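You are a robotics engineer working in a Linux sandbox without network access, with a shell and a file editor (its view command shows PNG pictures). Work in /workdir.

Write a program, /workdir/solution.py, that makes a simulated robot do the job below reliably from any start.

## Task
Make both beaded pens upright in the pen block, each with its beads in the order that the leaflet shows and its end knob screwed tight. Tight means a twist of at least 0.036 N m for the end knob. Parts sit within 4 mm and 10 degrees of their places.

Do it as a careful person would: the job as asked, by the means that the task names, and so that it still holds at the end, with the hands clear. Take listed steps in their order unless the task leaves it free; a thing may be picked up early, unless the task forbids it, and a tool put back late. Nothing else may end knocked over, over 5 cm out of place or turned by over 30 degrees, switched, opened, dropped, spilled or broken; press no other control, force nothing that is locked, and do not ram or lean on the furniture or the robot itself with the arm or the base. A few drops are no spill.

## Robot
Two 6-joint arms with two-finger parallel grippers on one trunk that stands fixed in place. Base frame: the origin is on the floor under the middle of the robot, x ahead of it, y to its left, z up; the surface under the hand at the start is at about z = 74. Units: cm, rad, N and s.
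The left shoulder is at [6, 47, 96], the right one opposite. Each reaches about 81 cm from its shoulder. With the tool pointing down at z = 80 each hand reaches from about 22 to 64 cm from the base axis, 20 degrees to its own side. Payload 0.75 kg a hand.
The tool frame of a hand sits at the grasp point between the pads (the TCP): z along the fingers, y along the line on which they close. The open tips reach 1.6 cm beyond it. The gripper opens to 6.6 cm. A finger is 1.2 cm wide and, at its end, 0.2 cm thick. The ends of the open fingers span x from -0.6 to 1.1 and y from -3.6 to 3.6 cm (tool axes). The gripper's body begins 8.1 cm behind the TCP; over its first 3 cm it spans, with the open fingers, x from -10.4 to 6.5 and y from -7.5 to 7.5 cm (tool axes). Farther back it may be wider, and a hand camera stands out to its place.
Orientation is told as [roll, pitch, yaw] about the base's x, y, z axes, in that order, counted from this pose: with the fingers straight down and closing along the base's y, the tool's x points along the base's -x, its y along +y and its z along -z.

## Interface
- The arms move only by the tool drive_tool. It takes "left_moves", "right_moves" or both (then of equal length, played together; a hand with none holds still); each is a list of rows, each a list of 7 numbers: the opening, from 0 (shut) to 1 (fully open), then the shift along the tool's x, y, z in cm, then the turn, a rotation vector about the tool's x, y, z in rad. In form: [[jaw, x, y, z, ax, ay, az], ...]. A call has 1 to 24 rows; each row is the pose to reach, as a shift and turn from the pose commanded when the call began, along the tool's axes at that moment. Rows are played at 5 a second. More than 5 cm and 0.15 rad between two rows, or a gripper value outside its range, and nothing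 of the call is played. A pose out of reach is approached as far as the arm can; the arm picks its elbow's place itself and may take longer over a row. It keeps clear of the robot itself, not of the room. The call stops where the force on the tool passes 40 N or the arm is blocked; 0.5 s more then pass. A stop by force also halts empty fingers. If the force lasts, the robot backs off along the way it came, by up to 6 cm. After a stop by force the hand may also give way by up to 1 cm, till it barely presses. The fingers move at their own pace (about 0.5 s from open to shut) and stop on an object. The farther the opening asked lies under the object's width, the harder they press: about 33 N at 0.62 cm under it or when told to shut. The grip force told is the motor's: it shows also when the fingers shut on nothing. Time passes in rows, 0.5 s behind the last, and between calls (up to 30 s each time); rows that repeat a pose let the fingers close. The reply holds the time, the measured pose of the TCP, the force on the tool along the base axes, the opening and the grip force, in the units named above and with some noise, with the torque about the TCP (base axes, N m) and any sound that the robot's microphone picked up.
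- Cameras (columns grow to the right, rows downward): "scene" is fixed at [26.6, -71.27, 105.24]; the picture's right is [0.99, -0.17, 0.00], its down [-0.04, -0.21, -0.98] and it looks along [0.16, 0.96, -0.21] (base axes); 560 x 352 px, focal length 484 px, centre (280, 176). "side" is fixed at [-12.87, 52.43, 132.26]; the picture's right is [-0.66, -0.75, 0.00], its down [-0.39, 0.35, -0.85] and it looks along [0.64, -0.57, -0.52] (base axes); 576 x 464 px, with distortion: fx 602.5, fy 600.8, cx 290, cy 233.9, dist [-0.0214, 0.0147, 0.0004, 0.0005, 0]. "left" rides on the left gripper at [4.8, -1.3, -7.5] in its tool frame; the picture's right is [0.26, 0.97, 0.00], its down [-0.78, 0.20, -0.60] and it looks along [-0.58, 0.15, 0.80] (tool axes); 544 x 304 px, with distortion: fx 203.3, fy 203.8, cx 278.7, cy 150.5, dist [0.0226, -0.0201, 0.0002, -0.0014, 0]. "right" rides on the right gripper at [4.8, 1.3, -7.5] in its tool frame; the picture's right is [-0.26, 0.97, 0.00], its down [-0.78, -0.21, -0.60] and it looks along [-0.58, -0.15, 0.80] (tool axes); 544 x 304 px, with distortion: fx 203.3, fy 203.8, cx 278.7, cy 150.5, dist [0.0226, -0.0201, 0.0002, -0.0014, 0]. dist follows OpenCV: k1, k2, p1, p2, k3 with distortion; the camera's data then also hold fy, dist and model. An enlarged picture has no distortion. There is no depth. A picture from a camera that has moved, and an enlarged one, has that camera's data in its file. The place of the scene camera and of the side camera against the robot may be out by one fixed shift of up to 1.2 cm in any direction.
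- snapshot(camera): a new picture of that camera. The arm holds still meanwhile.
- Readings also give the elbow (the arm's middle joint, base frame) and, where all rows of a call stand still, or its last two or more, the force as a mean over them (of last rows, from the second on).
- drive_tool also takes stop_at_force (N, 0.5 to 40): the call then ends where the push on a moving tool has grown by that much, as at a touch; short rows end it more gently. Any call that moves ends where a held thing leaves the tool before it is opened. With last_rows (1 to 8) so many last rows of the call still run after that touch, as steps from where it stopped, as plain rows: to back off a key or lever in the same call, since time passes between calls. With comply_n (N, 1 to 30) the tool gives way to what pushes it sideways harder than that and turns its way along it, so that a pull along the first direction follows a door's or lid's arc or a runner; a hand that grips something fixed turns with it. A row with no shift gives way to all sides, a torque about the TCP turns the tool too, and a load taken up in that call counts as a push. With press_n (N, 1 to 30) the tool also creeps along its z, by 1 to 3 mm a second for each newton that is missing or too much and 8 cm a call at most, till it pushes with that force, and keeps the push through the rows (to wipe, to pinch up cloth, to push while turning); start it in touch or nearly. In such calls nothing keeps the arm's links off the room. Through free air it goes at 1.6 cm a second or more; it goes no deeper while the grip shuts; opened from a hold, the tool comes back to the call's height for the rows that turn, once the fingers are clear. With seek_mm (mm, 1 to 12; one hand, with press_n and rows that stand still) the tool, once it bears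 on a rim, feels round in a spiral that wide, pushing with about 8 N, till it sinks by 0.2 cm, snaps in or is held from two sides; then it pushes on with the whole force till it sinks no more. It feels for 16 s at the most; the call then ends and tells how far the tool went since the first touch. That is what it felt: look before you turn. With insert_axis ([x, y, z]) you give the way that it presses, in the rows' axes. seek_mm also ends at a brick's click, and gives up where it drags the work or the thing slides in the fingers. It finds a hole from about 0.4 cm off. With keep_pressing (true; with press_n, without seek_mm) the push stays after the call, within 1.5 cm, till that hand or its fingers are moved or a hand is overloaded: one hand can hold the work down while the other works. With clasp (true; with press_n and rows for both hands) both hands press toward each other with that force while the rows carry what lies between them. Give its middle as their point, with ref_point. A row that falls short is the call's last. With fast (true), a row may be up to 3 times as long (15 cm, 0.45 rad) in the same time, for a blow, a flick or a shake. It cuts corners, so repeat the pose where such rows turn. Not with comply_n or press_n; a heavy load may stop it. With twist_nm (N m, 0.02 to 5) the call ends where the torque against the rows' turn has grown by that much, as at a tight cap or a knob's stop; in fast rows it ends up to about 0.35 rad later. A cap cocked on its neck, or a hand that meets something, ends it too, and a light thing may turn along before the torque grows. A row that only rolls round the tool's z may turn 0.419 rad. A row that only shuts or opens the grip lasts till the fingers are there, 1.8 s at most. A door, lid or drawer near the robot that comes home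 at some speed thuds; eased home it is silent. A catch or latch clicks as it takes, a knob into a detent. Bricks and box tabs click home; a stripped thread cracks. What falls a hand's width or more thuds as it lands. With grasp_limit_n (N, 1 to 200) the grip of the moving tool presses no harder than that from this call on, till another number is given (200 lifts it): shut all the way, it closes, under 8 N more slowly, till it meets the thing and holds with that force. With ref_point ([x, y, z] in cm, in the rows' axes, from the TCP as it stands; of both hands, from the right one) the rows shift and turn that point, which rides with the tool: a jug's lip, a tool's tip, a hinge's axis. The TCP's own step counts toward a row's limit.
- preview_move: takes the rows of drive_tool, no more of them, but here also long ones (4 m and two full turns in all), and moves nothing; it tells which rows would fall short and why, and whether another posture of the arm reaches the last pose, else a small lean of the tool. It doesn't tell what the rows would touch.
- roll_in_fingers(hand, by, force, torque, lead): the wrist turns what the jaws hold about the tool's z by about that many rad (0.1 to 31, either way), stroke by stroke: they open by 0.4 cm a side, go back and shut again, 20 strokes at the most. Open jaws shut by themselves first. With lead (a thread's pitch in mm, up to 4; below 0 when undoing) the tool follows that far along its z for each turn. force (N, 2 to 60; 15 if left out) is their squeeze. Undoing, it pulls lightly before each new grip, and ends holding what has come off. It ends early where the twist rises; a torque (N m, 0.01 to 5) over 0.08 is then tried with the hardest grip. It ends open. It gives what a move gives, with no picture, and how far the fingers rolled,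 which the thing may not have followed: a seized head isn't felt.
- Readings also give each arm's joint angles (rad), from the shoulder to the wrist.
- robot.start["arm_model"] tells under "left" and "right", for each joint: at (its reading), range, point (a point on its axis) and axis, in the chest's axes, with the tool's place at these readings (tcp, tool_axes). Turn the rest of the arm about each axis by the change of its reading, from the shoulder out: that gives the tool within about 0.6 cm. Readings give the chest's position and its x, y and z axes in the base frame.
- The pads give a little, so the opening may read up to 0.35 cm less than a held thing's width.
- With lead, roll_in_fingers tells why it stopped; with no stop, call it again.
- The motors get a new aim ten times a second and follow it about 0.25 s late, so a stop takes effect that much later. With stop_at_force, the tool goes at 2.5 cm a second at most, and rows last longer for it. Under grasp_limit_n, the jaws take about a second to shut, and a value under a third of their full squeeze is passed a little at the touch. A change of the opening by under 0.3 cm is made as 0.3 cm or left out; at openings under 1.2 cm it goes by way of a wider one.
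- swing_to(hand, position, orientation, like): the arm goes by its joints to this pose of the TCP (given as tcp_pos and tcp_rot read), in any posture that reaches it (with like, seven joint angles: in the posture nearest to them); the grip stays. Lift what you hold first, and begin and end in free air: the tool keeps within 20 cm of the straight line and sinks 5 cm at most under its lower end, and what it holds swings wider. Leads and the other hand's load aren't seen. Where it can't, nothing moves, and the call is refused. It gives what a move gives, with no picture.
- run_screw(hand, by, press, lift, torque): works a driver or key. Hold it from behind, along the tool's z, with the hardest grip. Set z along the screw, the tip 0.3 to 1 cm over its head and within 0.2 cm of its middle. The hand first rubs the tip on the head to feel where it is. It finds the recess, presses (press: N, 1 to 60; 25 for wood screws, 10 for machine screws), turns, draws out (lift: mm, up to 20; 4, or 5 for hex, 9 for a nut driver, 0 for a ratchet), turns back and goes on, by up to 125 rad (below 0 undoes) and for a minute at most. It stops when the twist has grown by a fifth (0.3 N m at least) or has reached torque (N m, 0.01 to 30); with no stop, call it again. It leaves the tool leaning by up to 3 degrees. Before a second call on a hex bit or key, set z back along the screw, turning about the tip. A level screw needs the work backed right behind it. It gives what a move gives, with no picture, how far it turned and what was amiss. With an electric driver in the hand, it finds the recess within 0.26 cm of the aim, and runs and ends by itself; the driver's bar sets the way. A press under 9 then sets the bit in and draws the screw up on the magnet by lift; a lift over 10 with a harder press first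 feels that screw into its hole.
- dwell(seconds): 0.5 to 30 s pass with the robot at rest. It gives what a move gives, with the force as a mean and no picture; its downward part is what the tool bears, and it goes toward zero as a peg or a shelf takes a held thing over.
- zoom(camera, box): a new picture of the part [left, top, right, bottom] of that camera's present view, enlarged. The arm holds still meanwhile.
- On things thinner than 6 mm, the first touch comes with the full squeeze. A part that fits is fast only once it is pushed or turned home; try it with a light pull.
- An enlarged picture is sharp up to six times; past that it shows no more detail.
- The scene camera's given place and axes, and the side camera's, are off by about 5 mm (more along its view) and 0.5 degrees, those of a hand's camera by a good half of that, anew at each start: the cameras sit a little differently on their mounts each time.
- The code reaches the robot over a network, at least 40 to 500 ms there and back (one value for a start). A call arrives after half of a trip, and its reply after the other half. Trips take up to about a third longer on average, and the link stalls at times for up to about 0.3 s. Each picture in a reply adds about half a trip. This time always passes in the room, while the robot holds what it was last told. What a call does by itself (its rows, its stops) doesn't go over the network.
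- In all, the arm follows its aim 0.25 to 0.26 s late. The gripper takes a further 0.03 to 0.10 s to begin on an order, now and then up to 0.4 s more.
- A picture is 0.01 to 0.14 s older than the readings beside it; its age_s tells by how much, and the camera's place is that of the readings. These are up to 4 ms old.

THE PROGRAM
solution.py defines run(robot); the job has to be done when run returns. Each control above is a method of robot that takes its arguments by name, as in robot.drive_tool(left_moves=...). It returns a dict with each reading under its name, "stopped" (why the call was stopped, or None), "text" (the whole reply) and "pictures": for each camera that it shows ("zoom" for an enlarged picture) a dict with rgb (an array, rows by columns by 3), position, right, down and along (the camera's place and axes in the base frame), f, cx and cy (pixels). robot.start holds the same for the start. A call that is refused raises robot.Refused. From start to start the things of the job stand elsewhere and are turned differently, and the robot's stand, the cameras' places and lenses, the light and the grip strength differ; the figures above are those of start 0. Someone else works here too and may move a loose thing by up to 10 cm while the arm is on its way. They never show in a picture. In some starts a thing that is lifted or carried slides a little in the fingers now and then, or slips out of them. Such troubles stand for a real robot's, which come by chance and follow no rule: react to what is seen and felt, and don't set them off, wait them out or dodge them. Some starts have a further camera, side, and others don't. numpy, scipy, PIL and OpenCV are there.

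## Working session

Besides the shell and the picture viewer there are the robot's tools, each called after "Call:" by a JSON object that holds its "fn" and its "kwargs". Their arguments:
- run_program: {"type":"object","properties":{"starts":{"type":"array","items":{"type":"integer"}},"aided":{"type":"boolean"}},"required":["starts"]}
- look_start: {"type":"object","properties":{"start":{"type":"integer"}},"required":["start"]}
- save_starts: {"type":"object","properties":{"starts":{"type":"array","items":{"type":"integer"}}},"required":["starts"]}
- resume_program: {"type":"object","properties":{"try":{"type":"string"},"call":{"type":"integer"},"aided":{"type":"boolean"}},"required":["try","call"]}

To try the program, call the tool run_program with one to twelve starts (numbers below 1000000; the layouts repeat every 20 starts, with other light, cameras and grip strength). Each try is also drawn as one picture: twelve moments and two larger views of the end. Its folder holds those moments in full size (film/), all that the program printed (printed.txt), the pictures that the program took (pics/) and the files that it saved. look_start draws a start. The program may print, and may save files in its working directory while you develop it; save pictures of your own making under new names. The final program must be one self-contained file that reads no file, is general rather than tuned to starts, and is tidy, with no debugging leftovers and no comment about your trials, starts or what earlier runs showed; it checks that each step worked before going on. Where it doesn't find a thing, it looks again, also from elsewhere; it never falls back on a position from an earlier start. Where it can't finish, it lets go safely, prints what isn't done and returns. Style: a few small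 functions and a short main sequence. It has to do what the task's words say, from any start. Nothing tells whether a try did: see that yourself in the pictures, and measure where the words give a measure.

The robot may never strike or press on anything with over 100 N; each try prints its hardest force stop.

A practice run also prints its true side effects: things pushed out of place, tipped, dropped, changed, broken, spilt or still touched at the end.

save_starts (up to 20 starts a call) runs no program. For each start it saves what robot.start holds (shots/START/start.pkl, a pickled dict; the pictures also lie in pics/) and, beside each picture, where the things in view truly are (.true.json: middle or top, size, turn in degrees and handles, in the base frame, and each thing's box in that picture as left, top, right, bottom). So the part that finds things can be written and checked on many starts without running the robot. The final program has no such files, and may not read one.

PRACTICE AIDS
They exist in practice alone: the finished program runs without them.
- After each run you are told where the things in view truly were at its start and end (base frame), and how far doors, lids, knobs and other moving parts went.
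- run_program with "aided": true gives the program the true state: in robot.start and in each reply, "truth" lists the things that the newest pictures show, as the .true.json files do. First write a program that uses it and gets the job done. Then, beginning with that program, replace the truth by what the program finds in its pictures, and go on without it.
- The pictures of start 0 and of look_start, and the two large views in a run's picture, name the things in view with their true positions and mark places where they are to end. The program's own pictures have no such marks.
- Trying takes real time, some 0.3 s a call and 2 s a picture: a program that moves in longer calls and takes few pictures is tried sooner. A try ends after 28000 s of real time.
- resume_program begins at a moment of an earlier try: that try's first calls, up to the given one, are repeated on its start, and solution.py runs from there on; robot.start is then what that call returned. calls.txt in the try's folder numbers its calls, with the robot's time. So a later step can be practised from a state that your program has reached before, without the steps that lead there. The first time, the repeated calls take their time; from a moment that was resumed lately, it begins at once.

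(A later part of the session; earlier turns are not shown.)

```bash
cd /workdir; cat dev/vis.py dev/map.py
```

```text
# ---------------------------------------------------------------- parts and how they look

# hue, its tolerance, least and most saturation
COLOURS = {'purple': (283, 25, .27, 1.1), 'white': (None, None, -.1, .3), 'green': (105, 20, .38, 1.1), 'red': (2, 9, .56, 1.1),
           'yellow': (48, 10, .55, 1.1), 'blue': (214, 16, .33, 1.1), 'orange': (26, 8, .63, 1.1), 'pink': (-14, 14, .22, .57),
           'gold': (39, 13, .63, 1.1), 'teal': (170, 20, .35, 1.1), 'wood': (20, 16, .3, .75)}
SHADES = {'dark': -2, 'bright': 1}
BLACK = np.log(45)


def likeness(rgb, colour):
    """How well each pixel has a colour, from 0 to 1."""
    hue, tolerance, least, most = COLOURS[colour]
    h, s, v = cv2.split(cv2.cvtColor(rgb.astype(np.float32) / 255, cv2.COLOR_RGB2HSV))
    if hue is None:
        tone = np.minimum((.065 - np.abs(1 - rgb[..., ::2].sum(2) / (2.0 * rgb[..., 1] + 2))) / .04, (v - .35) / .1).astype(np.float32)
    else:
        tone = (tolerance - np.abs((h - hue + 180) % 360 - 180)) / (.6 * tolerance)
    return np.clip(np.minimum.reduce([tone, (s - least) / .08, (most - s) / .08, (v - .16) / .08]) + .5, 0, 1)


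def lathe(profile, sides=24):
    """The corners of a body of revolution about z, from its (radius, height) pairs."""
    angles = np.arange(sides) * 2 * np.pi / sides
    return np.array([(r * np.cos(a), r * np.sin(a), z) for r, z in profile for a in angles], np.float32)


def outlines(corners, count=56):
    """Points and outward normals spread along the convex hulls of many sets of pixels."""
    angles = np.arange(40, dtype=np.float32) * np.float32(np.pi / 20) + np.float32(.03)
    extreme = (np.stack([np.cos(angles), np.sin(angles)], 1) @ corners.transpose(0, 2, 1)).argmax(2)
    rows = np.arange(len(corners))[:, None]
    hull = corners[rows, extreme]
    sides = np.roll(hull, -1, 1) - hull
    lengths = np.sqrt((sides ** 2).sum(2)) + 1e-5
    ends = lengths.cumsum(1) / lengths.sum(1, keepdims=True)
    marks = (np.arange(count) + .5) / count
    side = np.searchsorted((ends + rows).ravel(), marks + rows) - 40 * rows
    along = sides[rows, side] / lengths[rows, side, None]
    back = (ends[rows, side] - marks) * lengths.sum(1, keepdims=True)
    return hull[rows, side] + sides[rows, side] - along * back[..., None], along[..., ::-1] * [1, -1]


def rate(views, part, centres, axes, blur):
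    """How well a part's outlines, at each of many poses, lie on edges of the right colours."""
    total = np.zeros(len(centres))
    for view in views:
        for corners, colour, weight, face in part:
            middle = centres.mean(0) + axes[0] @ corners.mean(0)
            step = max(blur * view.f / norm(middle - view.place), 1.3)
            pixels = view.project(centres[:, None] + corners @ axes.transpose(0, 2, 1))
            points, normals = outlines(pixels.reshape(len(centres), -1, 2).astype(np.float32))
            layers = view.layers(colour, step)
            inner, outer = (cv2.remap(layers, (points + side * step * normals).astype(np.float32), None, cv2.INTER_LINEAR,
                                      borderMode=cv2.BORDER_REPLICATE) for side in (-1, 1))
            change = inner - outer
            contrast = np.sqrt((change[..., :3] ** 2).sum(2))
            if colour in SHADES:
                score = np.tanh(SHADES[colour] * change[..., :3].mean(2))
            else:
                score = (contrast / (contrast + .25) + min(blur / .04, 1) * change[..., 3]) / 2 * (np.minimum(inner, outer)[..., :3].max(2) > BLACK)
            facing = np.clip(4 * face * (axes[:, :, 2] * unit(view.place - centres)).sum(1) - .6, 0, 1) if face else 1
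            total += weight * facing * score.mean(1)
    return total / len(views)


def fit(views, part, centre, axes, shift, swing):
    """Moves a part from a guess onto its outlines in the views; gives its centre, axes and score.

    shift (cm) and swing (rad) tell how far off the guess may be, along and about its own axes.
    """
    random = np.random.default_rng(0)
    spread = np.r_[np.ones(3) * shift, np.ones(3) * swing]
    mean, root = np.zeros(6), np.eye(6)
    for blur in np.repeat(np.geomspace(max(np.max(shift) / 2, .04), .01, 6), 3):
        tries = mean + random.standard_normal((160, 6)) @ root
        centres = centre + (tries[:, :3] * spread[:3]) @ axes.T
        turned = axes @ Rotation.from_rotvec(tries[:, 3:] * spread[3:]).as_matrix()
        scores = rate(views, part, centres, turned, blur) - .004 * (tries ** 2).sum(1)
        best = tries[np.argsort(-scores)[:20]]
        root = np.linalg.cholesky(.75 * (best - mean).T @ (best - mean) / len(best) + .25 * root.T @ root).T
        mean = best.mean(0)
    centre, axes = centre + axes @ (mean[:3] * spread[:3]), axes @ turn(mean[3:] * spread[3:])
    return centre, axes, rate(views, part, centre[None], axes[None], .03)[0]


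def best_fit(views, part, centres, *rest):
    return max((fit(views, part, centre, *rest) for centre in centres), key=lambda found: found[2])


def ball(radius, height):
    angles = np.linspace(-1, 1, 9) * np.arcsin(height / 2 / radius)
    return lathe(zip(radius * np.cos(angles), radius * np.sin(angles)), 18)


def bead(body, colour, depth):
    """Pieces of a part: corners, colour, weight, and the end of the axis from which alone it shows."""
    return [(body, colour, 1, 0)] + [(lathe([(.175, face * depth)], 12), 'dark', .5, face) for face in (1, -1)]


FACETED = lathe([(.52, -.745), (.97, -.355), (.97, .355), (.52, .745)], 6)
SPACER = lathe([(.59, -.5), (.715, -.365), (.715, .365), (.59, .5)], 16)
KNOB = [(lathe([(.632, -.6), (.632, .44), (.413, .7)], 12), None, 1, 0), (lathe([(.632, .44), (.413, .7)], 12), None, 1, 0),
        (lathe([(.413, .7)], 12), 'bright', .7, 1)]
HOLE = [(lathe([(.65, 0)]), 'dark', 1, 0)]
BARE_ROD = [(lathe([(.15, -.3), (.15, .3)], 12), None, 1, 0)]
BEADS = {c: bead(ball(.8, 1.43), c, .6) for c in ('purple', 'red', 'blue', 'pink')}
BEADS.update({c: bead(ball(1.05, 1.93), c, .875) for c in ('white', 'orange')})
BEADS.update({c: bead(FACETED, c, .655) for c in ('green', 'yellow')})
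BEADS['gold'] = bead(SPACER, 'gold', .43) + [(lathe([(.59, .5)], 16), None, .5, 1)]
BEADS['knob'] = KNOB
RADIUS = {name: norm(pieces[0][0][:, :2], axis=1).max() for name, pieces in BEADS.items()}
HALF = dict(purple=.715, red=.715, blue=.715, pink=.715, white=.965, orange=.965, green=.745, yellow=.745, gold=.5, knob=.68)


def fit_loose(views, name, centre):
    """Finds a bead or a knob that may lie any way up; gives its centre and axes."""
    part = BEADS[name]
    radius = norm(part[0][0], axis=1).mean()
    turns = Rotation.random(1500, 0).as_matrix()
    found = [fit(views, part, centre, np.eye(3), .45, [0, 0, .4])]
    centre = fit(views, [(ball(radius, 1.9 * radius), part[0][1], 1, 0)], centre, np.eye(3), .45, 0)[0]
    found.append(fit(views, part, centre, np.eye(3), .1, [0, 0, .4]))
    for axes in turns[np.argsort(-rate(views, part, np.tile(centre, (len(turns), 1)), turns, .07))[:3]]:
        found.append(fit(views, part, centre, axes, .08, .12))
    centre, axes, _ = max(found, key=lambda f: f[2] + .05 * (f[1][2, 2] > .9999))
    return centre, axes @ about(0, np.pi * (axes[2, 2] < 0 and name != 'knob'))


def filled(view, thing):
    """The share of a bead's outline that is filled with its colour."""
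    mask = np.zeros(view.rgb.shape[:2], np.uint8)
    corners = view.project(thing.centre + .85 * thing.pieces()[0] @ thing.axes.T)
    cv2.fillConvexPoly(mask, cv2.convexHull(corners.astype(np.int32)), 1)
    return cv2.mean(likeness(view.rgb, thing.name), mask)[0]


def scores(views, part, centre, axes):
    """How well a part at a pose shows in each view."""
    return np.array([rate([view], part, centre[None], axes[None], .03)[0] for view in views])


# ---------------------------------------------------------------- the table from above

TABLE, BOARD, CELL = 74.0, 74.9, .2
XS, YS = np.arange(16, 84, CELL), np.arange(-56, 56, CELL)
CELLS = lattice(XS, YS).reshape(len(XS), len(YS), 2)
STENCIL = CELL * np.arange(-75, 76)


def cell(points):
    """The index into a map of the table at some points."""
    return tuple(np.clip(np.rint((points[..., k] - axis[0]) / CELL).astype(int), 0, len(axis) - 1) for k, axis in enumerate((XS, YS)))


def disc(radius):
    reach = np.arange(-int(radius / CELL + .5), int(radius / CELL + .5) + 1)
    return (np.hypot(*np.meshgrid(reach, reach)) <= radius / CELL + .3).astype(np.uint8)


def sample(view, image, points):
    """What an image of a view shows at some points; NaN outside it and where the black hands hide them."""
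    hands = cv2.morphologyEx((view.rgb.max(2) < 70).astype(np.uint8), cv2.MORPH_OPEN, np.ones((15, 15)), borderValue=0)
    image = image.astype(np.float32)
    image[cv2.dilate(hands, np.ones((9, 9))) > 0] = np.nan
    pixels = view.project(points).reshape(*points.shape[:2], 2).astype(np.float32)
    return cv2.remap(image, pixels, None, cv2.INTER_LINEAR, borderValue=(np.nan,) * 4)


def level(z):
    return np.dstack([CELLS, np.full(CELLS.shape[:2], z)])


def mosaic(views, z):
    """The plane at a height as most views show it."""
    stack = np.sort([sample(v, v.rgb, level(z)) for v in views], 0)
    middle = np.isfinite(stack).sum(0, keepdims=True) // 2
    return np.nan_to_num(np.take_along_axis(stack, middle, 0)[0])


def carve(views):
    """How high things may stand: all that no two views see the table through."""
    ground, coarse, heights = mosaic(views, TABLE), CELLS[::3, ::3], np.arange(TABLE + .6, TABLE + 22, .7)
    points = np.concatenate([np.dstack([coarse, np.full(coarse.shape[:2], z)]) for z in heights])
    clear, seen = np.zeros((2, *points.shape[:2]))
    for view in views:
        change = np.log(sample(view, view.rgb, level(TABLE)) + 10) - np.log(ground + 10)
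        change = np.abs(change - np.nanmedian(change[::4, ::4], (0, 1))).max(2)
        change = cv2.dilate(np.nan_to_num(change, nan=-1), np.ones((3, 3)))
        drop = (view.place[2] - TABLE) / np.maximum(view.place[2] - points[..., 2:], 1e-3)
        feet = (view.place[:2] + (points[..., :2] - view.place[:2]) * drop - CELLS[0, 0]) / CELL
        behind = cv2.remap(change, feet[..., ::-1].astype(np.float32), None, cv2.INTER_NEAREST, borderValue=-1)
        seen += behind >= 0
        clear += (behind >= 0) & (behind < .13)
    solid = ((seen >= 3) & (clear < np.maximum(2, .2 * seen))).reshape(len(heights), *coarse.shape[:2])
    top = TABLE + .7 * np.cumprod(solid, 0).sum(0)
    return cv2.resize(top, None, fx=3, fy=3, interpolation=cv2.INTER_NEAREST)[1:len(XS) + 1, 1:len(YS) + 1]


def slopes(points):
    """The heights of steep slopes, as the leaflet's, that lead up to some points; strays don't count."""
    cones = points[:, 2] - 2.1 * norm(CELLS[1::4, 1::4, None] - points[:, :2], axis=3)
    third = np.sort(np.dstack([cones, np.full((*cones.shape[:2], 3), TABLE)]), 2)[..., -3]
    return cv2.resize(third.astype(np.float32), (len(YS), len(XS)))


def average(maps):
    """The mean of the views' maps, a little less where few views see a place."""
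    return (np.nansum(maps, 0) / (np.isfinite(maps).sum(0) + .5)).astype(np.float32)


def coloured(views, colour, z):
    """The share of the views that show a colour at each place of a plane."""
    return average([sample(v, likeness(v.rgb, colour), level(z)) for v in views])


def gleaming(views, radius, z):
    """The share of the views that show a bright spot of some size at each place of a plane."""
    maps = []
    for view in views:
        tone = sample(view, cv2.GaussianBlur(np.log(view.rgb[..., 0] + 10.0), (0, 0), .7), level(z))
        spot, around = (cv2.morphologyEx(np.nan_to_num(tone, nan=9), cv2.MORPH_OPEN, disc(k * radius)) for k in (.5, 1.35))
        maps.append(np.tanh((spot - around) / .1) + 0 * tone)
    return average(maps)


def stencil(image, yaw, regions):
    """At each place, a weighted sum of a map's means over some regions around it."""
    u, v = (lattice(STENCIL, STENCIL) @ about(2, yaw)[:2, :2]).T.reshape(2, len(STENCIL), -1)
    kernel = sum(weight * mask / mask.sum() for weight, mask in regions(u, v))
    rim = min(np.flatnonzero(kernel.any(0))[0], np.flatnonzero(kernel.any(1))[0])
    return cv2.filter2D(image, -1, kernel[rim:len(kernel) - rim, rim:len(kernel) - rim].astype(np.float32))


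def find_oblong(image, length, width, holes=()):
    """The best place for a rectangle in a map: its score, its centre and its axes."""
    def regions(u, v):
        outside = np.maximum(np.abs(u) - length / 2, np.abs(v) - width / 2)
        return [(1, outside < -.1), (-.5, np.abs(outside - .9) < .5)] + [(-.25, np.hypot(u - at, v) < .5) for at in holes]

    yaw = 0
    for step in (.1, .012):
        yaw = max(yaw + step * np.arange(-16, 16) if step > .05 else yaw + step * np.arange(-6, 7),
                  key=lambda angle: stencil(image, angle, regions).max())
    score = stencil(image, yaw, regions)
    return score.max(), CELLS[np.unravel_index(score.argmax(), score.shape)], about(2, yaw)


def blobs(image, radius, inside=1, outside=-1):
    return stencil(image, 0, lambda u, v: [(inside, np.hypot(u, v) < .85 * radius), (outside, np.abs(np.hypot(u, v) - radius - .7) < .3)])


def summits(score, least):
    """The cells of a map's local maxima, best first."""
    return sorted(map(tuple, np.argwhere((score >= cv2.dilate(score, disc(1.0))) & (score > least))), key=lambda at: -score[at])


def find_spots(views, name, levels, mat):
    """The places that look most like a bead or a knob, best first; levels are heights with maps of where it may be."""
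    colour, radius = ('white', .55) if name == 'knob' else (name, RADIUS[name])
    backdrop = dict(white=-.4, gold=.2).get(colour, 0) * coloured(views, 'wood', BOARD) + .2 * (mat - 1) * (name == 'knob')
    scores = []
    for z, free in levels:
        share = coloured(views, colour, z)
        score = blobs(share, radius) + blobs(backdrop.astype(np.float32), radius, 0, 1)
        if name == 'white':
            score = np.maximum(score, blobs(share * gleaming(views, radius, z), .9, 1, -2))
        scores.append(score * free)
    best = np.argmax(scores, 0)
    return [np.append(CELLS[at], levels[best[at]][0]) for at in summits(np.max(scores, 0), .2)]
```

```bash
cd /workdir; cat dev/plan.py
```

```text
# ---------------------------------------------------------------- the things of the job

# The beads of each pen from the barrel up, as the leaflet shows them.
LEAFLET = {'pink': ['purple', 'gold', 'white', 'green', 'red'], 'teal': ['yellow', 'blue', 'orange', 'gold', 'pink']}
BLOCK_TOP, PEN_END, COLLAR, SUNK = 77.8, 8.15, .38, 3.2


class Thing:
    """A bead or a knob, with its centre, if that is known, and its axes, z along the bore."""

    def __init__(self, name, centre=None, axes=np.eye(3)):
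        self.name, self.centre, self.axes = name, centre, axes

    def __str__(self):
        return 'knob' if self.name == 'knob' else f'{self.name} bead'

    def shape(self):
        return BEADS[self.name]

    def point(self, z):
        return self.centre + z * self.axes[:, 2]

    def pieces(self):
        """The corners of its convex pieces, in its own frame."""
        return [BEADS[self.name][0][0]]

    def footprint(self, margin=0.0):
        """How high it stands at each place of the table; 0 where it is not."""
        heights = np.zeros(CELLS.shape[:2], np.float32)
        for corners in sorted((self.centre + c @ self.axes.T for c in self.pieces()), key=lambda c: c[:, 2].max()):
            cv2.fillConvexPoly(heights, cv2.convexHull(np.stack(cell(corners)[::-1], 1).astype(np.int32)), corners[:, 2].max())
        return cv2.dilate(heights, disc(margin))


class Block(Thing):
    def pieces(self):
        return [lattice([-7, 7], [-3.3, 3.3], [-3.8, 0])]

    def hole(self, pen):
        return self.centre + (4 if pen.name == 'pink' else -4) * self.axes[:, 0]

    def stand(self, pen):
        return self.hole(pen) + (PEN_END - SUNK) * UP


class Pen(Thing):
    """A pen, with z toward the end of its rod."""

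    def __init__(self, name, centre=None, axes=np.eye(3), beads=()):
        super().__init__(name, centre, axes)
        self.beads, self.standing, self.capped, self.closed = list(beads), False, False, False

    def __str__(self):
        return f'{self.name} pen'

    def shape(self):
        low = SUNK - PEN_END if self.standing else -6.85
        barrel = [(lathe([(.56, a), (.56, b)], 16), self.name, weight, 0) for a, b, weight in ((low, -.1, 1), (low, low + 1, .5), (-1.1, -.1, .5))]
        return barrel + [(lathe([(.15, .6), (.15, 3)], 12), None, .3, 0)] * (not self.beads)

    def seat(self, count):
        """How far along the pen the bead of some number sits."""
        return COLLAR + 2 * sum(HALF[name] for name in LEAFLET[self.name][:count]) + HALF[LEAFLET[self.name][count]]

    def stack(self):
        """The shapes of the beads on it."""
        return [(BEADS[name][0][0] + self.seat(k) * UP, name, 1, 0) for k, name in enumerate(self.beads)]

    def end(self):
        """The shape of the free end of its rod, about the tip; with the last bead, once little of the rod is left."""
        free = PEN_END - COLLAR - 2 * sum(HALF[name] for name in self.beads)
        rod = [(lathe([(.15, -min(free, length)), (.15, -.2), (.065, 0)], 12), None, 1, 0) for length in (2.5, .45)]
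        last = [(corners - PEN_END * UP, *looks) for corners, *looks in self.stack()[4:]]
        return rod + [(lathe([(.065, 0)], 12), None, .6, 1)] + last

    def pieces(self):
        shaft = [lathe([(.6 if z < 0 else .3, z + dz) for dz in (0, 1.63)], 8) for z in np.arange(-5, 5) * 1.63]
        return shaft + [piece[0] for piece in self.stack()] + [KNOB[0][0] + 8.5 * UP] * self.capped


# ---------------------------------------------------------------- room to move

def hand_balls(opening):
    """Balls that fill a hand: x, y, z and radius in the tool's frame."""
    depth, across, side = lattice(np.arange(0, 8.6, .6), np.linspace(0, 1, 5), [-1, 1]).T
    flare = np.minimum(depth, 7.2)
    radius = .125 + .16 * flare
    low, high = -.2 - .4 * flare + radius, .85 + .36 * flare - radius
    fingers = np.stack([low + across * (high - low), side * (opening / 2 + radius), 1.58 - depth, radius - .1 * (depth < 2)], 1)
    return np.vstack([fingers, lattice([-1.5, 1.5], np.linspace(-6, 6, 7), [-9.6], [2]), lattice([4.8], [-1.3, 1.3], [-8.5], [2]),
                      lattice([-5, -8.4], [-.8, .8], [-10], [2.7]), lattice([0], [0], [-13, -16, -19, -22], [4.2])])


def arm_balls(arm, q, opening, loaded):
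    """The centres of balls that fill a hand, its load and its forearm in many postures, and their radii."""
    balls = hand_balls(opening)
    if loaded and arm.held:
        balls = np.vstack([balls, [(*arm.hold[0] + arm.hold[1] @ c.mean(0), .85 * norm(c - c.mean(0), axis=1).max()) for c in arm.held.pieces()]])
    place, axes = arm.pose(q)
    wrist = place - arm.links[2] * axes[..., 2]
    forearm = wrist[:, None] + np.linspace(.2, 1, 5)[:, None] * (arm.elbow(q) - wrist)[:, None]
    return np.hstack([place[:, None] + balls[:, :3] @ axes.transpose(0, 2, 1), forearm]), np.append(balls[:, 3], [4.5] * 5)


class Room:
    """The free space above a map of heights."""
    RINGS = np.array([0, .2, .4, .8, 1.4, 2.2, 3.2, 4.4, 6, 8])

    def __init__(self, heights):
        layers = [heights - np.float32(.2)]
        for step in np.diff(self.RINGS):
            layers.append(cv2.dilate(layers[-1], disc(step)))
        self.layers = np.dstack(layers)
        self.reaches = np.r_[0, (self.RINGS[1:] + self.RINGS[:-1]) / 2].astype(np.float32)

    def distance(self, points):
        above = points[..., 2:].astype(np.float32) - self.layers[cell(points)]
        return np.where(above[..., 0] < 0, above[..., 0], np.hypot(self.reaches, np.maximum(above, 0)).min(-1))

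    def tightness(self, arm, q, opening, margin=.35, loaded=False):
        """For many postures: 0 where the arm has room to spare, 1 where it touches something."""
        points, radii = arm_balls(arm, q, opening, loaded)
        wanted = margin + np.clip(.15 * (norm(points[0] - arm.pose(q[0])[0], axis=1) - 1.5), 0, 1.6)
        return (1 - (self.distance(points) - radii) / wanted).max(1).clip(0)

    def cost(self, arm, places, axes, opening, **options):
        """How awkward or tight it is to put the tool at many poses; endless where it cannot be done."""
        q = arm.joints_for(places, axes)
        cost, good = np.full(len(q), np.inf), np.isfinite(q[:, 0])
        if good.any():
            tight = self.tightness(arm, q[good], opening, **options)
            cost[good] = np.where(tight < 1, arm.strain(q[good]) + 5 * tight ** 2, np.inf)
        return cost


def travel(room, arm, goal, rest=1):
    """Moves an arm to some joint readings, by way of raised poses where the direct way is not clear."""
    def ways_out(q):
        place, axes = arm.pose(q)
        inward = unit((arm.shoulder - place) * [1, 1, 0])
        vias = arm.joints_for(place + lattice([0, 5, 11, 18], [0, 8]) @ [UP, inward], axes)
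        return np.vstack([q, vias[1:][np.isfinite(vias[1:, 0])]])

    def legs(starts, ends):
        path = starts[:, None, None] + np.linspace(0, 1, 17)[:, None] * (ends[None] - starts[:, None])[:, :, None]
        tight = room.tightness(arm, path.reshape(-1, 6), max(arm.opening, arm.width), 2.5, True).reshape(path.shape[:3])
        length = norm(np.diff(arm.pose(path)[0], axis=2), axis=3).sum(2) + 5 * np.abs(path[:, :, -1] - path[:, :, 0]).max(2)
        return length * (1 + 15 * (tight ** 2).mean(2)) + 1000 * (tight.max(2) - limit).clip(0) + 1e4 * (tight.max(2) > max(limit, 1))

    limit = max(.6, room.tightness(arm, np.array([arm.q, goal]), max(arm.opening, arm.width), 2.5, True).max() + .03)
    outs, ins = ways_out(arm.q), ways_out(goal)
    total = legs(outs[:1], outs).T + legs(outs, ins) + legs(ins, ins[:1]).T
    i, j = np.unravel_index(total.argmin(), total.shape)
    if not total[i, j] < 1e4:
        raise Trouble(f'the {arm.name} arm has no clear way')
    arm.follow([outs[i]] * 2 * int(i > 0) + [ins[j]] * 2 * int(j > 0) + [goal], rest=rest)


HEADINGS = np.arange(36) * np.pi / 18


def attitudes(headings, leans):
    heading, lean = lattice(headings, leans).T
    return attitude(heading, lean), lean


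def alike(rays, others):
    """How little some lines of sight add to others: most if they run together, least if they cross from above."""
    return 12 * (.75 - np.arccos((rays @ others.T).clip(-1, 1))).clip(0) ** 2 + 2 * np.cos(bearing(rays)[:, None] - bearing(others)) ** 2


def vantage(room, arm, point, radius, slope, others=()):
    """Takes a hand's camera to a clear view of a point, some way off the vertical and apart from other places."""
    axes = np.tile(attitudes(HEADINGS, np.arange(-.3, 1.3, .15))[0], (2, 1, 1))
    back = np.repeat([0, 6], len(axes) // 2) + 4.5 + 1.5 * radius
    places = point - np.einsum('nij,nj->ni', axes, np.stack([3.7 - .25 * back, np.full(len(back), -3 * arm.side), back], 1))
    rays = unit(places + axes @ arm.mount[0] - point)
    sight = room.distance(point + np.arange(2.5, 12)[:, None] * rays[:, None]).min(1)
    cost = (room.cost(arm, places, axes, max(arm.opening, arm.width), margin=2, loaded=True) + .15 * back + 4 * (np.arccos(rays[:, 2]) - slope) ** 2
            + 15 * (1.1 - sight).clip(0) + .3 * np.nan_to_num(np.abs(arm.joints_for(places, axes) - arm.q).max(1)))
    if len(others):
        cost += alike(rays, unit(np.array(others) - point)).sum(1)
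    elif np.isfinite(cost).any():
        cost += .9 * (alike(rays, rays) + cost).min(1)
    if not np.isfinite(cost.min()):
        raise Trouble(f'the {arm.name} arm cannot look at {point.round(1)}')
    travel(room, arm, arm.joints_for(places[cost.argmin()], axes[cost.argmin()]), rest=3)


def peek(room, arm, point, radius, slope, others=()):
    vantage(room, arm, point, radius, slope, others)
    return arm.look(point, radius)


# ---------------------------------------------------------------- the bench

# x, y (toward the arm's own side), z, heading (toward the other side), lean
LOOKOUTS = [(30, 16, 104, .0, .0), (30, 22, 98, -.7, .1), (40, 22, 104, -.3, -.15), (45, 20, 93, .3, .55), (42, 14, 104, 1.3, .0),
            (42, 6, 92, .9, .5), (36, 2, 100, .1, .25), (34, -4, 94, .7, .6), (28, 0, 104, .9, .1), (27, 6, 92, -.2, .3),
            (27, 14, 90, .8, .75), (24, 14, 102, .4, -.1)]
PARK = (24, 36, 104, .3, 0)


class Bench:
    """The two arms and what stands on the table."""

    def __init__(self, robot):
        self.arms = []
        self.arms += [Arm(robot, name, self.arms) for name in ('left', 'right')]
        self.holder = None      # the arm that holds a pen still for the other
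        self.block, self.pens = Block('block'), [Pen(name) for name in LEAFLET]
        self.loose = [Thing(name) for name in 'purple green red blue pink orange yellow gold gold white knob knob'.split()]
        self.tall = np.where(CELLS[..., 0] < 17.4, 84.5, TABLE).astype(np.float32)      # at first, the robot's own body
        self.fixed = self.tall
        self.mat, self.front, self.surveys, self.calibrated = None, None, 0, False

    def things(self, without=()):
        """The things whose places are known and that are in no hand."""
        absent = [*without, *(arm.held for arm in self.arms)]
        return [thing for thing in (self.block, *self.pens, *self.loose) if thing.centre is not None and thing not in absent]

    def room(self, without=(), more=()):
        maps = [self.fixed] + [thing.footprint() for thing in [*self.things(without), *more]]
        if self.holder:
            maps.append(np.zeros_like(self.fixed))
            points, radii = arm_balls(self.holder, self.holder.q[None], self.holder.width, True)
            for point, radius in sorted(zip(points[0], radii), key=lambda b: b[0][2] + b[1]):
                cv2.circle(maps[-1], [int(i) for i in cell(point)[::-1]], int(radius / CELL), point[2] + radius, -1)
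        return Room(np.maximum.reduce(maps))

    def next_part(self, pen):
        name = (LEAFLET[pen.name] + ['knob'])[len(pen.beads)]
        return next(part for part in self.loose if part.name == name)

    def finished_pens(self):
        return [Pen(pen.name, self.block.stand(pen), beads=LEAFLET[pen.name]) for pen in self.pens]

    def on_pen(self, pen, height):
        """The point at some height along a pen that is held still or stands in the block."""
        centre, axes = self.holder.carried() if self.holder and self.holder.held is pen else (self.block.stand(pen), np.eye(3))
        return centre + height * axes[:, 2]

    def move_block(self, centre):
        self.block.centre = centre
        for pen in self.pens:
            if pen.standing:
                pen.centre, pen.axes = self.block.stand(pen), np.eye(3)

    def nearest(self, point):
        return self.arms[int(point[1] < 0)]

    def lookout(self, arm, x, y, z, heading, lean):
        return arm.joints_for(np.array([x, arm.side * y, z], float), attitude(-arm.side * heading, lean))

    def park(self, *arms):
        for arm in arms:
            if np.abs(arm.q - self.lookout(arm, *PARK)).max() > .1:
                travel(self.room(), arm, self.lookout(arm, *PARK))

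    def use(self, arm):
        """Gets the other arm out of the way, unless it holds a pen for this one."""
        self.park(*(other for other in self.arms if other not in (arm, self.holder)))
        return arm

    def two_looks(self, arm, point, radius, slope):
        """Enlarged pictures of a point from two sides."""
        room = self.room()
        first = peek(room, self.use(arm), point, radius, slope)
        return [first, peek(room, arm, point, radius, slope, [first.place])]

    def survey(self):
        """Pictures of the table from all the lookouts that are clear, which lie a little elsewhere each time."""
        views, room, (ahead, aside) = [], self.room(), 3 * np.sin(self.surveys * np.array([1, 2]))
        self.surveys += 1
        for arm, (x, y, z, heading, lean) in itertools.product(self.arms, LOOKOUTS):
            for q in (self.lookout(arm, x + ahead, y + aside, z + lift, heading, lean) for lift in (0, 8)):
                if np.isfinite(q[0]) and room.tightness(arm, q[None], max(arm.opening, arm.width), 2.5, True)[0] < .3:
                    travel(room, self.use(arm), q, rest=3)
                    views.append(arm.look())
                    break
        return views

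    def look_around(self):
        """Finds the things of the job that are in no hand, and maps all else; gives the pictures."""
        views = self.survey()
        if not self.calibrated:
            points = calibrate(self.arms, views)
            self.tall, self.calibrated = np.maximum(self.tall, slopes(points[points[:, 2] > TABLE + 4.5])), True
            self.find_mat(views)
        self.take_stock(views)
        return views

    def take_stock(self, views):
        self.find_block(views)
        for part in self.loose:
            part.centre, part.axes = None, np.eye(3)
        held = [arm.held for arm in self.arms]
        for pen in self.pens:
            if pen not in held:
                self.find_pen(views, pen)
        for part in self.loose:
            if part not in held:
                part.centre = next(iter(self.find_loose(views, part)), None)
        self.map_rest(views)

    def find_mat(self, views):
        ground = np.log(mosaic(views, TABLE) + 10)
        tint = ground[..., ::2] - ground[..., 1:2]
        middle = (slice(*np.searchsorted(XS, [32, 60])), slice(*np.searchsorted(YS, [-10, 20])))
        self.mat = (np.abs(tint - np.median(tint[middle], (0, 1))).max(2) < .06).astype(np.float32)
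        self.front = XS[np.argmax(self.mat[:, middle[1]].mean(1) > .6)]

    def find_block(self, views):
        """Keeps what is known of the block from close up, unless it has been moved."""
        score, centre, axes = find_oblong(coloured(views, 'white', BLOCK_TOP - .1), 14, 6.6, (-4, 4))
        if score < .3:
            raise Trouble('the pen block is not to be seen')
        before = self.block.axes[:, 0] if any(pen.standing for pen in self.pens) else (0, 1, 0)
        self.block.axes = axes @ about(2, np.pi * (axes[:, 0] @ before < 0))
        moved = self.block.centre is None or norm(centre - self.block.centre[:2]) > .5
        self.move_block(np.append(centre, BLOCK_TOP) if moved else self.block.centre)

    def find_pen(self, views, pen):
        """Finds a pen that lies, and takes it to point away from the robot; if none lies, it is taken to stand in its hole."""
        slim = {z: cv2.morphologyEx(coloured(views, pen.name, z), cv2.MORPH_TOPHAT, disc(1.2)) for z in (TABLE + 2.2, TABLE + .8)}
        score, barrel, axes, z = max(((*find_oblong(slim[z], 6.7, 1.0), z) for z in slim), key=lambda f: f[0])
        pen.standing = bool(score < .5)
        pen.axes = np.eye(3) if pen.standing else axes @ about(2, np.pi * (axes[0, 0] < 0)) @ about(1, -np.pi / 2)
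        pen.centre = self.block.stand(pen) if pen.standing else np.append(barrel, z) + 3.5 * pen.axes[:, 2]

    def find_loose(self, views, part):
        """The likeliest places of a bead or a knob, away from all other things."""
        taken = sum(thing.footprint(.7) for thing in self.things([part, self.block]))
        free = (taken == 0) & (XS[:, None] > self.front) & (self.tall < TABLE + 3)
        levels = [(TABLE + z, free & (self.block.footprint(.3) == 0)) for z in ((1.2, 2.1) if part.name == 'knob' else (.9, 1.9))]
        if part.name not in ('white', 'knob'):
            levels.append((BLOCK_TOP + .9, free & (self.block.footprint() > 0)))
        return find_spots(views, part.name, levels, self.mat)

    def map_rest(self, views):
        """Maps the heights of the bead board with its pegs, and of whatever else stands up from the table."""
        wood = coloured(views, 'wood', BOARD)
        _, centre, axes = find_oblong(wood, 25, 10.4)
        local = np.abs((CELLS - centre) @ axes[:2, :2])
        pegs = np.min([norm(local - (along, 2.6), axis=2) for along in (0, 5, 10)], 0) < .25
        known = sum(thing.footprint(4 if thing in self.pens else 2) for thing in self.things()) > 0
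        known |= (local < (14, 6.7)).all(2) | (XS[:, None] < self.front + 1.5)
        wooden = (local < (12.5, 5.2)).all(2) | (cv2.erode(wood, disc(.4)) > .6) & (XS[:, None] > self.front)
        heights = self.tall, np.where(known, TABLE, carve(views)), np.where(wooden, BOARD + .9 * pegs, TABLE)
        self.fixed = np.maximum.reduce(heights).astype(np.float32)
```

```bash
cd /workdir; for s in 21 23 26 27 30 36; do echo "#### $s"; grep -n -E "SAID|END|SOUND|STOP" runs/045_start$s/log.txt | grep -v "torque grew" | cut -c1-160; done
```

```text
#### 21
26: 152 SAID the pink pen does not go into its hole
128: 589 SOUND thud
131: 596 SAID the green bead is not on its pen
191: 827 STOP stopped in row 5 (right hand): the held thing left the tool; the commanded pose is now the measured one
279:1096 SAID The pink pen is made.
280:1096 SAID The teal pen is made.
281:1096 END t=2090 cpu 240
#### 23
15: 105 SAID the teal pen does not go into its hole
83: 379 SAID the fingers did not close on the blue bead
192: 783 STOP stopped in row 5 (right hand): the held thing left the tool; the commanded pose is now the measured one
245: 955 STOP stopped in row 5 (right hand): the held thing left the tool; the commanded pose is now the measured one
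281:1051 SAID The pink pen is made.
282:1051 SAID The teal pen is made.
283:1051 END t=1779 cpu 207
#### 26
158: 561 STOP stopped in row 5 (left hand): the held thing left the tool; the commanded pose is now the measured one
211: 730 STOP stopped in row 5 (left hand): the held thing left the tool; the commanded pose is now the measured one
239: 834 SAID the teal pen does not go into its hole
252: 918 SAID the red bead does not show in its place on the pink pen
261: 973 SAID The pink pen is made.
262: 973 SAID The teal pen is made.
263: 973 END t=1590 cpu 149
#### 27
179: 679 STOP stopped in row 5 (right hand): the held thing left the tool; the commanded pose is now the measured one
226: 839 STOP stopped in row 5 (left hand): the held thing left the tool; the commanded pose is now the measured one
262: 933 SAID The pink pen is made.
263: 933 SAID The teal pen is made.
264: 933 END t=1798 cpu 163
#### 30
39: 164 SAID the purple bead is not on its pen
56: 273 SAID the purple bead is not on its pen
86: 405 SAID the right arm cannot reach [54.9  8.4 94.2]
234: 950 SAID the pink pen does not go into its hole
267:1119 STOP stopped in row 5 (right hand): the held thing left the tool; the commanded pose is now the measured one
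303:1217 SAID The pink pen is made.
304:1217 SAID The teal pen is made.
305:1217 END t=2159 cpu 260
#### 36
21: 130 SAID the teal pen does not go into its hole
205: 771 STOP stopped in row 5 (left hand): the held thing left the tool; the commanded pose is now the measured one
241: 864 SAID The pink pen is made.
242: 864 SAID The teal pen is made.
243: 864 END t=1510 cpu 159
```

```bash
cd /workdir; sed -n 8,30p runs/045_start21/log.txt | cut -c1-260; echo; sed -n 116,134p runs/045_start21/log.txt | cut -c1-260; echo; sed -n 76,92p runs/045_start23/log.txt | cut -c1-260
```

```text
  70   sunk True None n 8 -0.2 -0.2 5.5 -0.4 | 0.8 -0.9 3.8 -1.3 | 1.8 -1.9 3.1 -2.2 | -0.4 1.1 2.4 -7.1 | 1.7 -1.4 2.4 -2.0 | 0.7 -0.6 1.4 -1.2 | end [-0.55  0.83 -0.35] f -2.5
  71   grip l [44.06 15.1  77.  ] lean 0.27 w 1.06 F [ 1.6 -2.8  1.1]
  72   picked teal pen [-1.34  0.    0.36]
  76   #4 find_hole [49.96 -6.29 77.78] moved [ 0.15  0.01 -0.02] tilt 0 sc [0.85 0.88]
  77   #6 held hold [-1.34  0.02  0.34] was [-1.34  0.    0.36] turned 0.1 sc 0.96 w 1.06
  79   #7 held hold [-1.35  0.03  0.33] was [-1.34  0.02  0.34] turned 0.3 sc 0.99 w 1.06
  96   sunk True teal pen n 16 0.5 0.2 4.0 -0.3 | 1.0 -0.2 2.0 -1.0 | 1.0 -0.4 2.0 -2.3 | 0.3 -0.1 1.6 -3.0 | 0.4 0.3 0.1 0.6 | 0.7 0.5 -3.4 0.5 | end [ -0.64   0.53 -30.08] f 0.5
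  96   release teal pen [49.91 -6.31 82.92] l [49.3  -5.98 81.71] lean 1.29 w 1.06 F [-8.8 11.5  7.2]
  99   #8 leave_standing [49.81 -6.23 82.76] moved [-0.1   0.08  0.01] tilt 2 sc [1.13]
  99 == 16 t=199 stand_pen pink pen
 103   #9 examine_pen [42.26 20.54 76.2 ] moved [-0.47  0.21  0.  ] tilt 91 sc [1. 1.]
 111   sunk True None n 5 -2.1 1.8 2.4 -1.2 | -0.1 0.2 1.2 -0.9 | 0.1 0.1 1.3 -1.4 | end [ 0.29 -0.24  0.3 ] f -1.7
 112   grip l [43.8  20.62 77.08] lean 0.13 w 1.06 F [-3.8  1.7  2.6]
 113   picked pink pen [-1.64  0.    0.67]
 118   #11 find_hole [49.16  1.61 77.69] moved [-0.11 -0.08 -0.11] tilt 0 sc [0.88 0.82]
 119   #13 held hold [-1.64 -0.01  0.64] was [-1.64  0.    0.67] turned 1.4 sc 1.03 w 1.06
 121   #14 held hold [-1.63  0.01  0.63] was [-1.64 -0.01  0.64] turned 0.4 sc 1.18 w 1.06
 152   sunk False pink pen n 30 -0.5 -0.9 1.5 -4.2 | -0.4 -1.1 1.8 -5.9 | 0.8 0.5 1.6 -4.4 | 0.7 0.8 1.6 -4.2 | -0.6 0.2 1.5 -4.6 | -0.1 1.4 -1.7 -0.2 | end [-0.6  -0.62 -7.58] f 0.1
 152 SAID the pink pen does not go into its hole
 152 RECOVER
 202 survey 24
 202   stock [49.49 -2.37 77.8 ] pink [42. 21. 76.] teal [50. -6. 83.] standing purple [ 42. -15.  75.] green [58. -5. 75.] red [ 28. -23.  75.] blue [ 35. -24.  76.] pink [ 63. -27.  75.] orange [38. -8. 75.] yellow [57. -9. 75.] gold [ 50. -18.  76.] gold [ 
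 207   #15 find_hole [49.14  1.69 77.8 ] moved [-0.02  0.08  0.  ] tilt 0 sc [0.88 0.87]

 553   sunk True orange bead n 8 -0.1 -0.6 5.2 -1.4 | -0.4 -0.7 1.8 -0.8 | 0.6 -0.4 -1.0 -0.6 | 0.1 0.3 -2.7 -1.8 | 0.5 0.8 -2.7 -1.5 | end [-0.29  0.14 -6.31] f -2.3
 555   release orange bead [49.87 -6.17 87.61] r [49.73 -6.21 88.84] lean 0.45 w 1.95 F [0.  1.2 3.4]
 558   #70 seat [49.94 -6.17 86.94] moved [ 0.07 -0.   -0.07] tilt 1 sc [0.54] True bare 0.24 filled [0.98]
 559 == 23 t=1093 thread pink pen
 563   #71 green [58.16 -5.37 74.86] moved [-0.  -0.   0.1] tilt 0 sc [0.96 0.96] body [0.52 0.5 ]
 570   sunk True None n 5 0.8 0.8 5.5 0.2 | 1.8 1.3 5.4 -1.3 | -1.0 0.1 1.3 -3.0 | end [-0.92 -1.1  -1.1 ] f 0.3
 571   grip r [58.08 -6.24 75.9 ] lean 0.90 w 1.77 F [-8.1 -4.7  4.3]
 572   picked green bead [0.27 0.   1.33]
 577   #73 held hold [ 0.29 -0.    1.34] was [0.27 0.   1.33] turned 0.0 sc 0.52 w 1.77
 577   #74 hover_over_rod [48.82  1.   91.03] moved [-0.75 -0.23  0.13] tilt 2 sc [0.67 0.6 ]
 586   sunk True green bead n 8 -0.1 -1.1 1.6 -2.0 | -0.2 -0.2 1.6 -1.5 | 0.0 -0.2 0.4 -0.1 | 0.3 0.1 -2.6 -0.8 | end [ 0.33  0.26 -5.56] f -0.4
 588   release green bead [48.83  1.38 89.24] r [47.98  1.23 90.3 ] lean 0.90 w 1.76 F [-1.2  0.3 -0.9]
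 589 SOUND thud
 591   #76 seat [48.82  1.68 88.29] moved [-0.01  0.31 -0.05] tilt 0 sc [0.17] False bare 0.27 filled []
 596   #77 seat [49.08  1.75 88.16] moved [-0.04  0.07 -0.07] tilt 0 sc [0.08 0.11] False bare 0.25 filled []
 596 SAID the green bead is not on its pen
 596 RECOVER
 646 survey 24
 646   stock [49.45 -2.31 77.8 ] pink [49.  2. 83.] standing teal [50. -6. 83.] standing green [46.  0. 79.] red [ 28. -23.  75.] pink [ 63. -27.  75.] gold [ 40. -18.  76.] knob [35. -2. 75.] knob [ 31. -11.  75.]

 362   release gold bead [55.09 19.01 86.02] l [55.   19.04 87.52] lean 0.32 w 1.34 F [ 1.8 -0.9  3.9]
 365   #41 seat [55.09 18.83 85.  ] moved [-0.   -0.18 -0.04] tilt 1 sc [0.57] True bare 0.25 filled [0.94]
 366 == 20 t=632 thread teal pen
 371   #42 blue [53.53  3.14 74.68] moved [-0.    0.    0.01] tilt 0 sc [0.97 1.03] body [0.5  0.62]
 378   sunk True None n 4 -0.7 -1.4 4.1 -1.0 | 0.5 -0.6 2.6 0.1 | end [ 0.83 -0.24  1.12] f -0.4
 379   grip l [53.21  3.39 75.92] lean 0.61 w 0.0 F [ 3.  -1.9  4.2]
 379   picked blue bead [0.38 0.   1.45]
 379 SAID the fingers did not close on the blue bead
 379 RECOVER
 430 survey 24
 430   stock [55.09 15.29 77.8 ] pink [55. 19. 83.] standing teal [55. 11. 83.] standing green [ 30. -15.  75.] red [51. -2. 75.] blue [55. -3. 75.] pink [48.  3. 75.] orange [ 44. -24.  75.] gold [ 40. -12.  76.] white [35. -5. 75.] knob [39. 12. 75.] knob [4
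 435   #44 blue [54.98 -2.54 74.72] moved [ 0.18  0.06 -0.18] tilt 0 sc [1.01 0.94] body [0.56 0.49]
 440   #46 blue [54.98 -2.48 74.71] moved [-0.01 -0.   -0.  ] tilt 0 sc [1.02 0.95] body [0.57 0.48]
 446   sunk True None n 4 0.3 0.9 6.0 -0.8 | -0.1 0.7 2.5 -0.6 | end [-0.47 -0.24  0.55] f -0.4
 447   grip r [54.75 -2.85 76.06] lean 0.61 w 1.48 F [-9.  -6.8  5.3]
 448   picked blue bead [0.42 0.   1.36]
 456   sunk True blue bead n 6 0.5 -0.1 2.5 -0.2 | 0.4 -0.2 1.4 -0.3 | 0.5 -0.1 1.5 -1.9 | end [0.32 0.08 0.63] f -0.5
```

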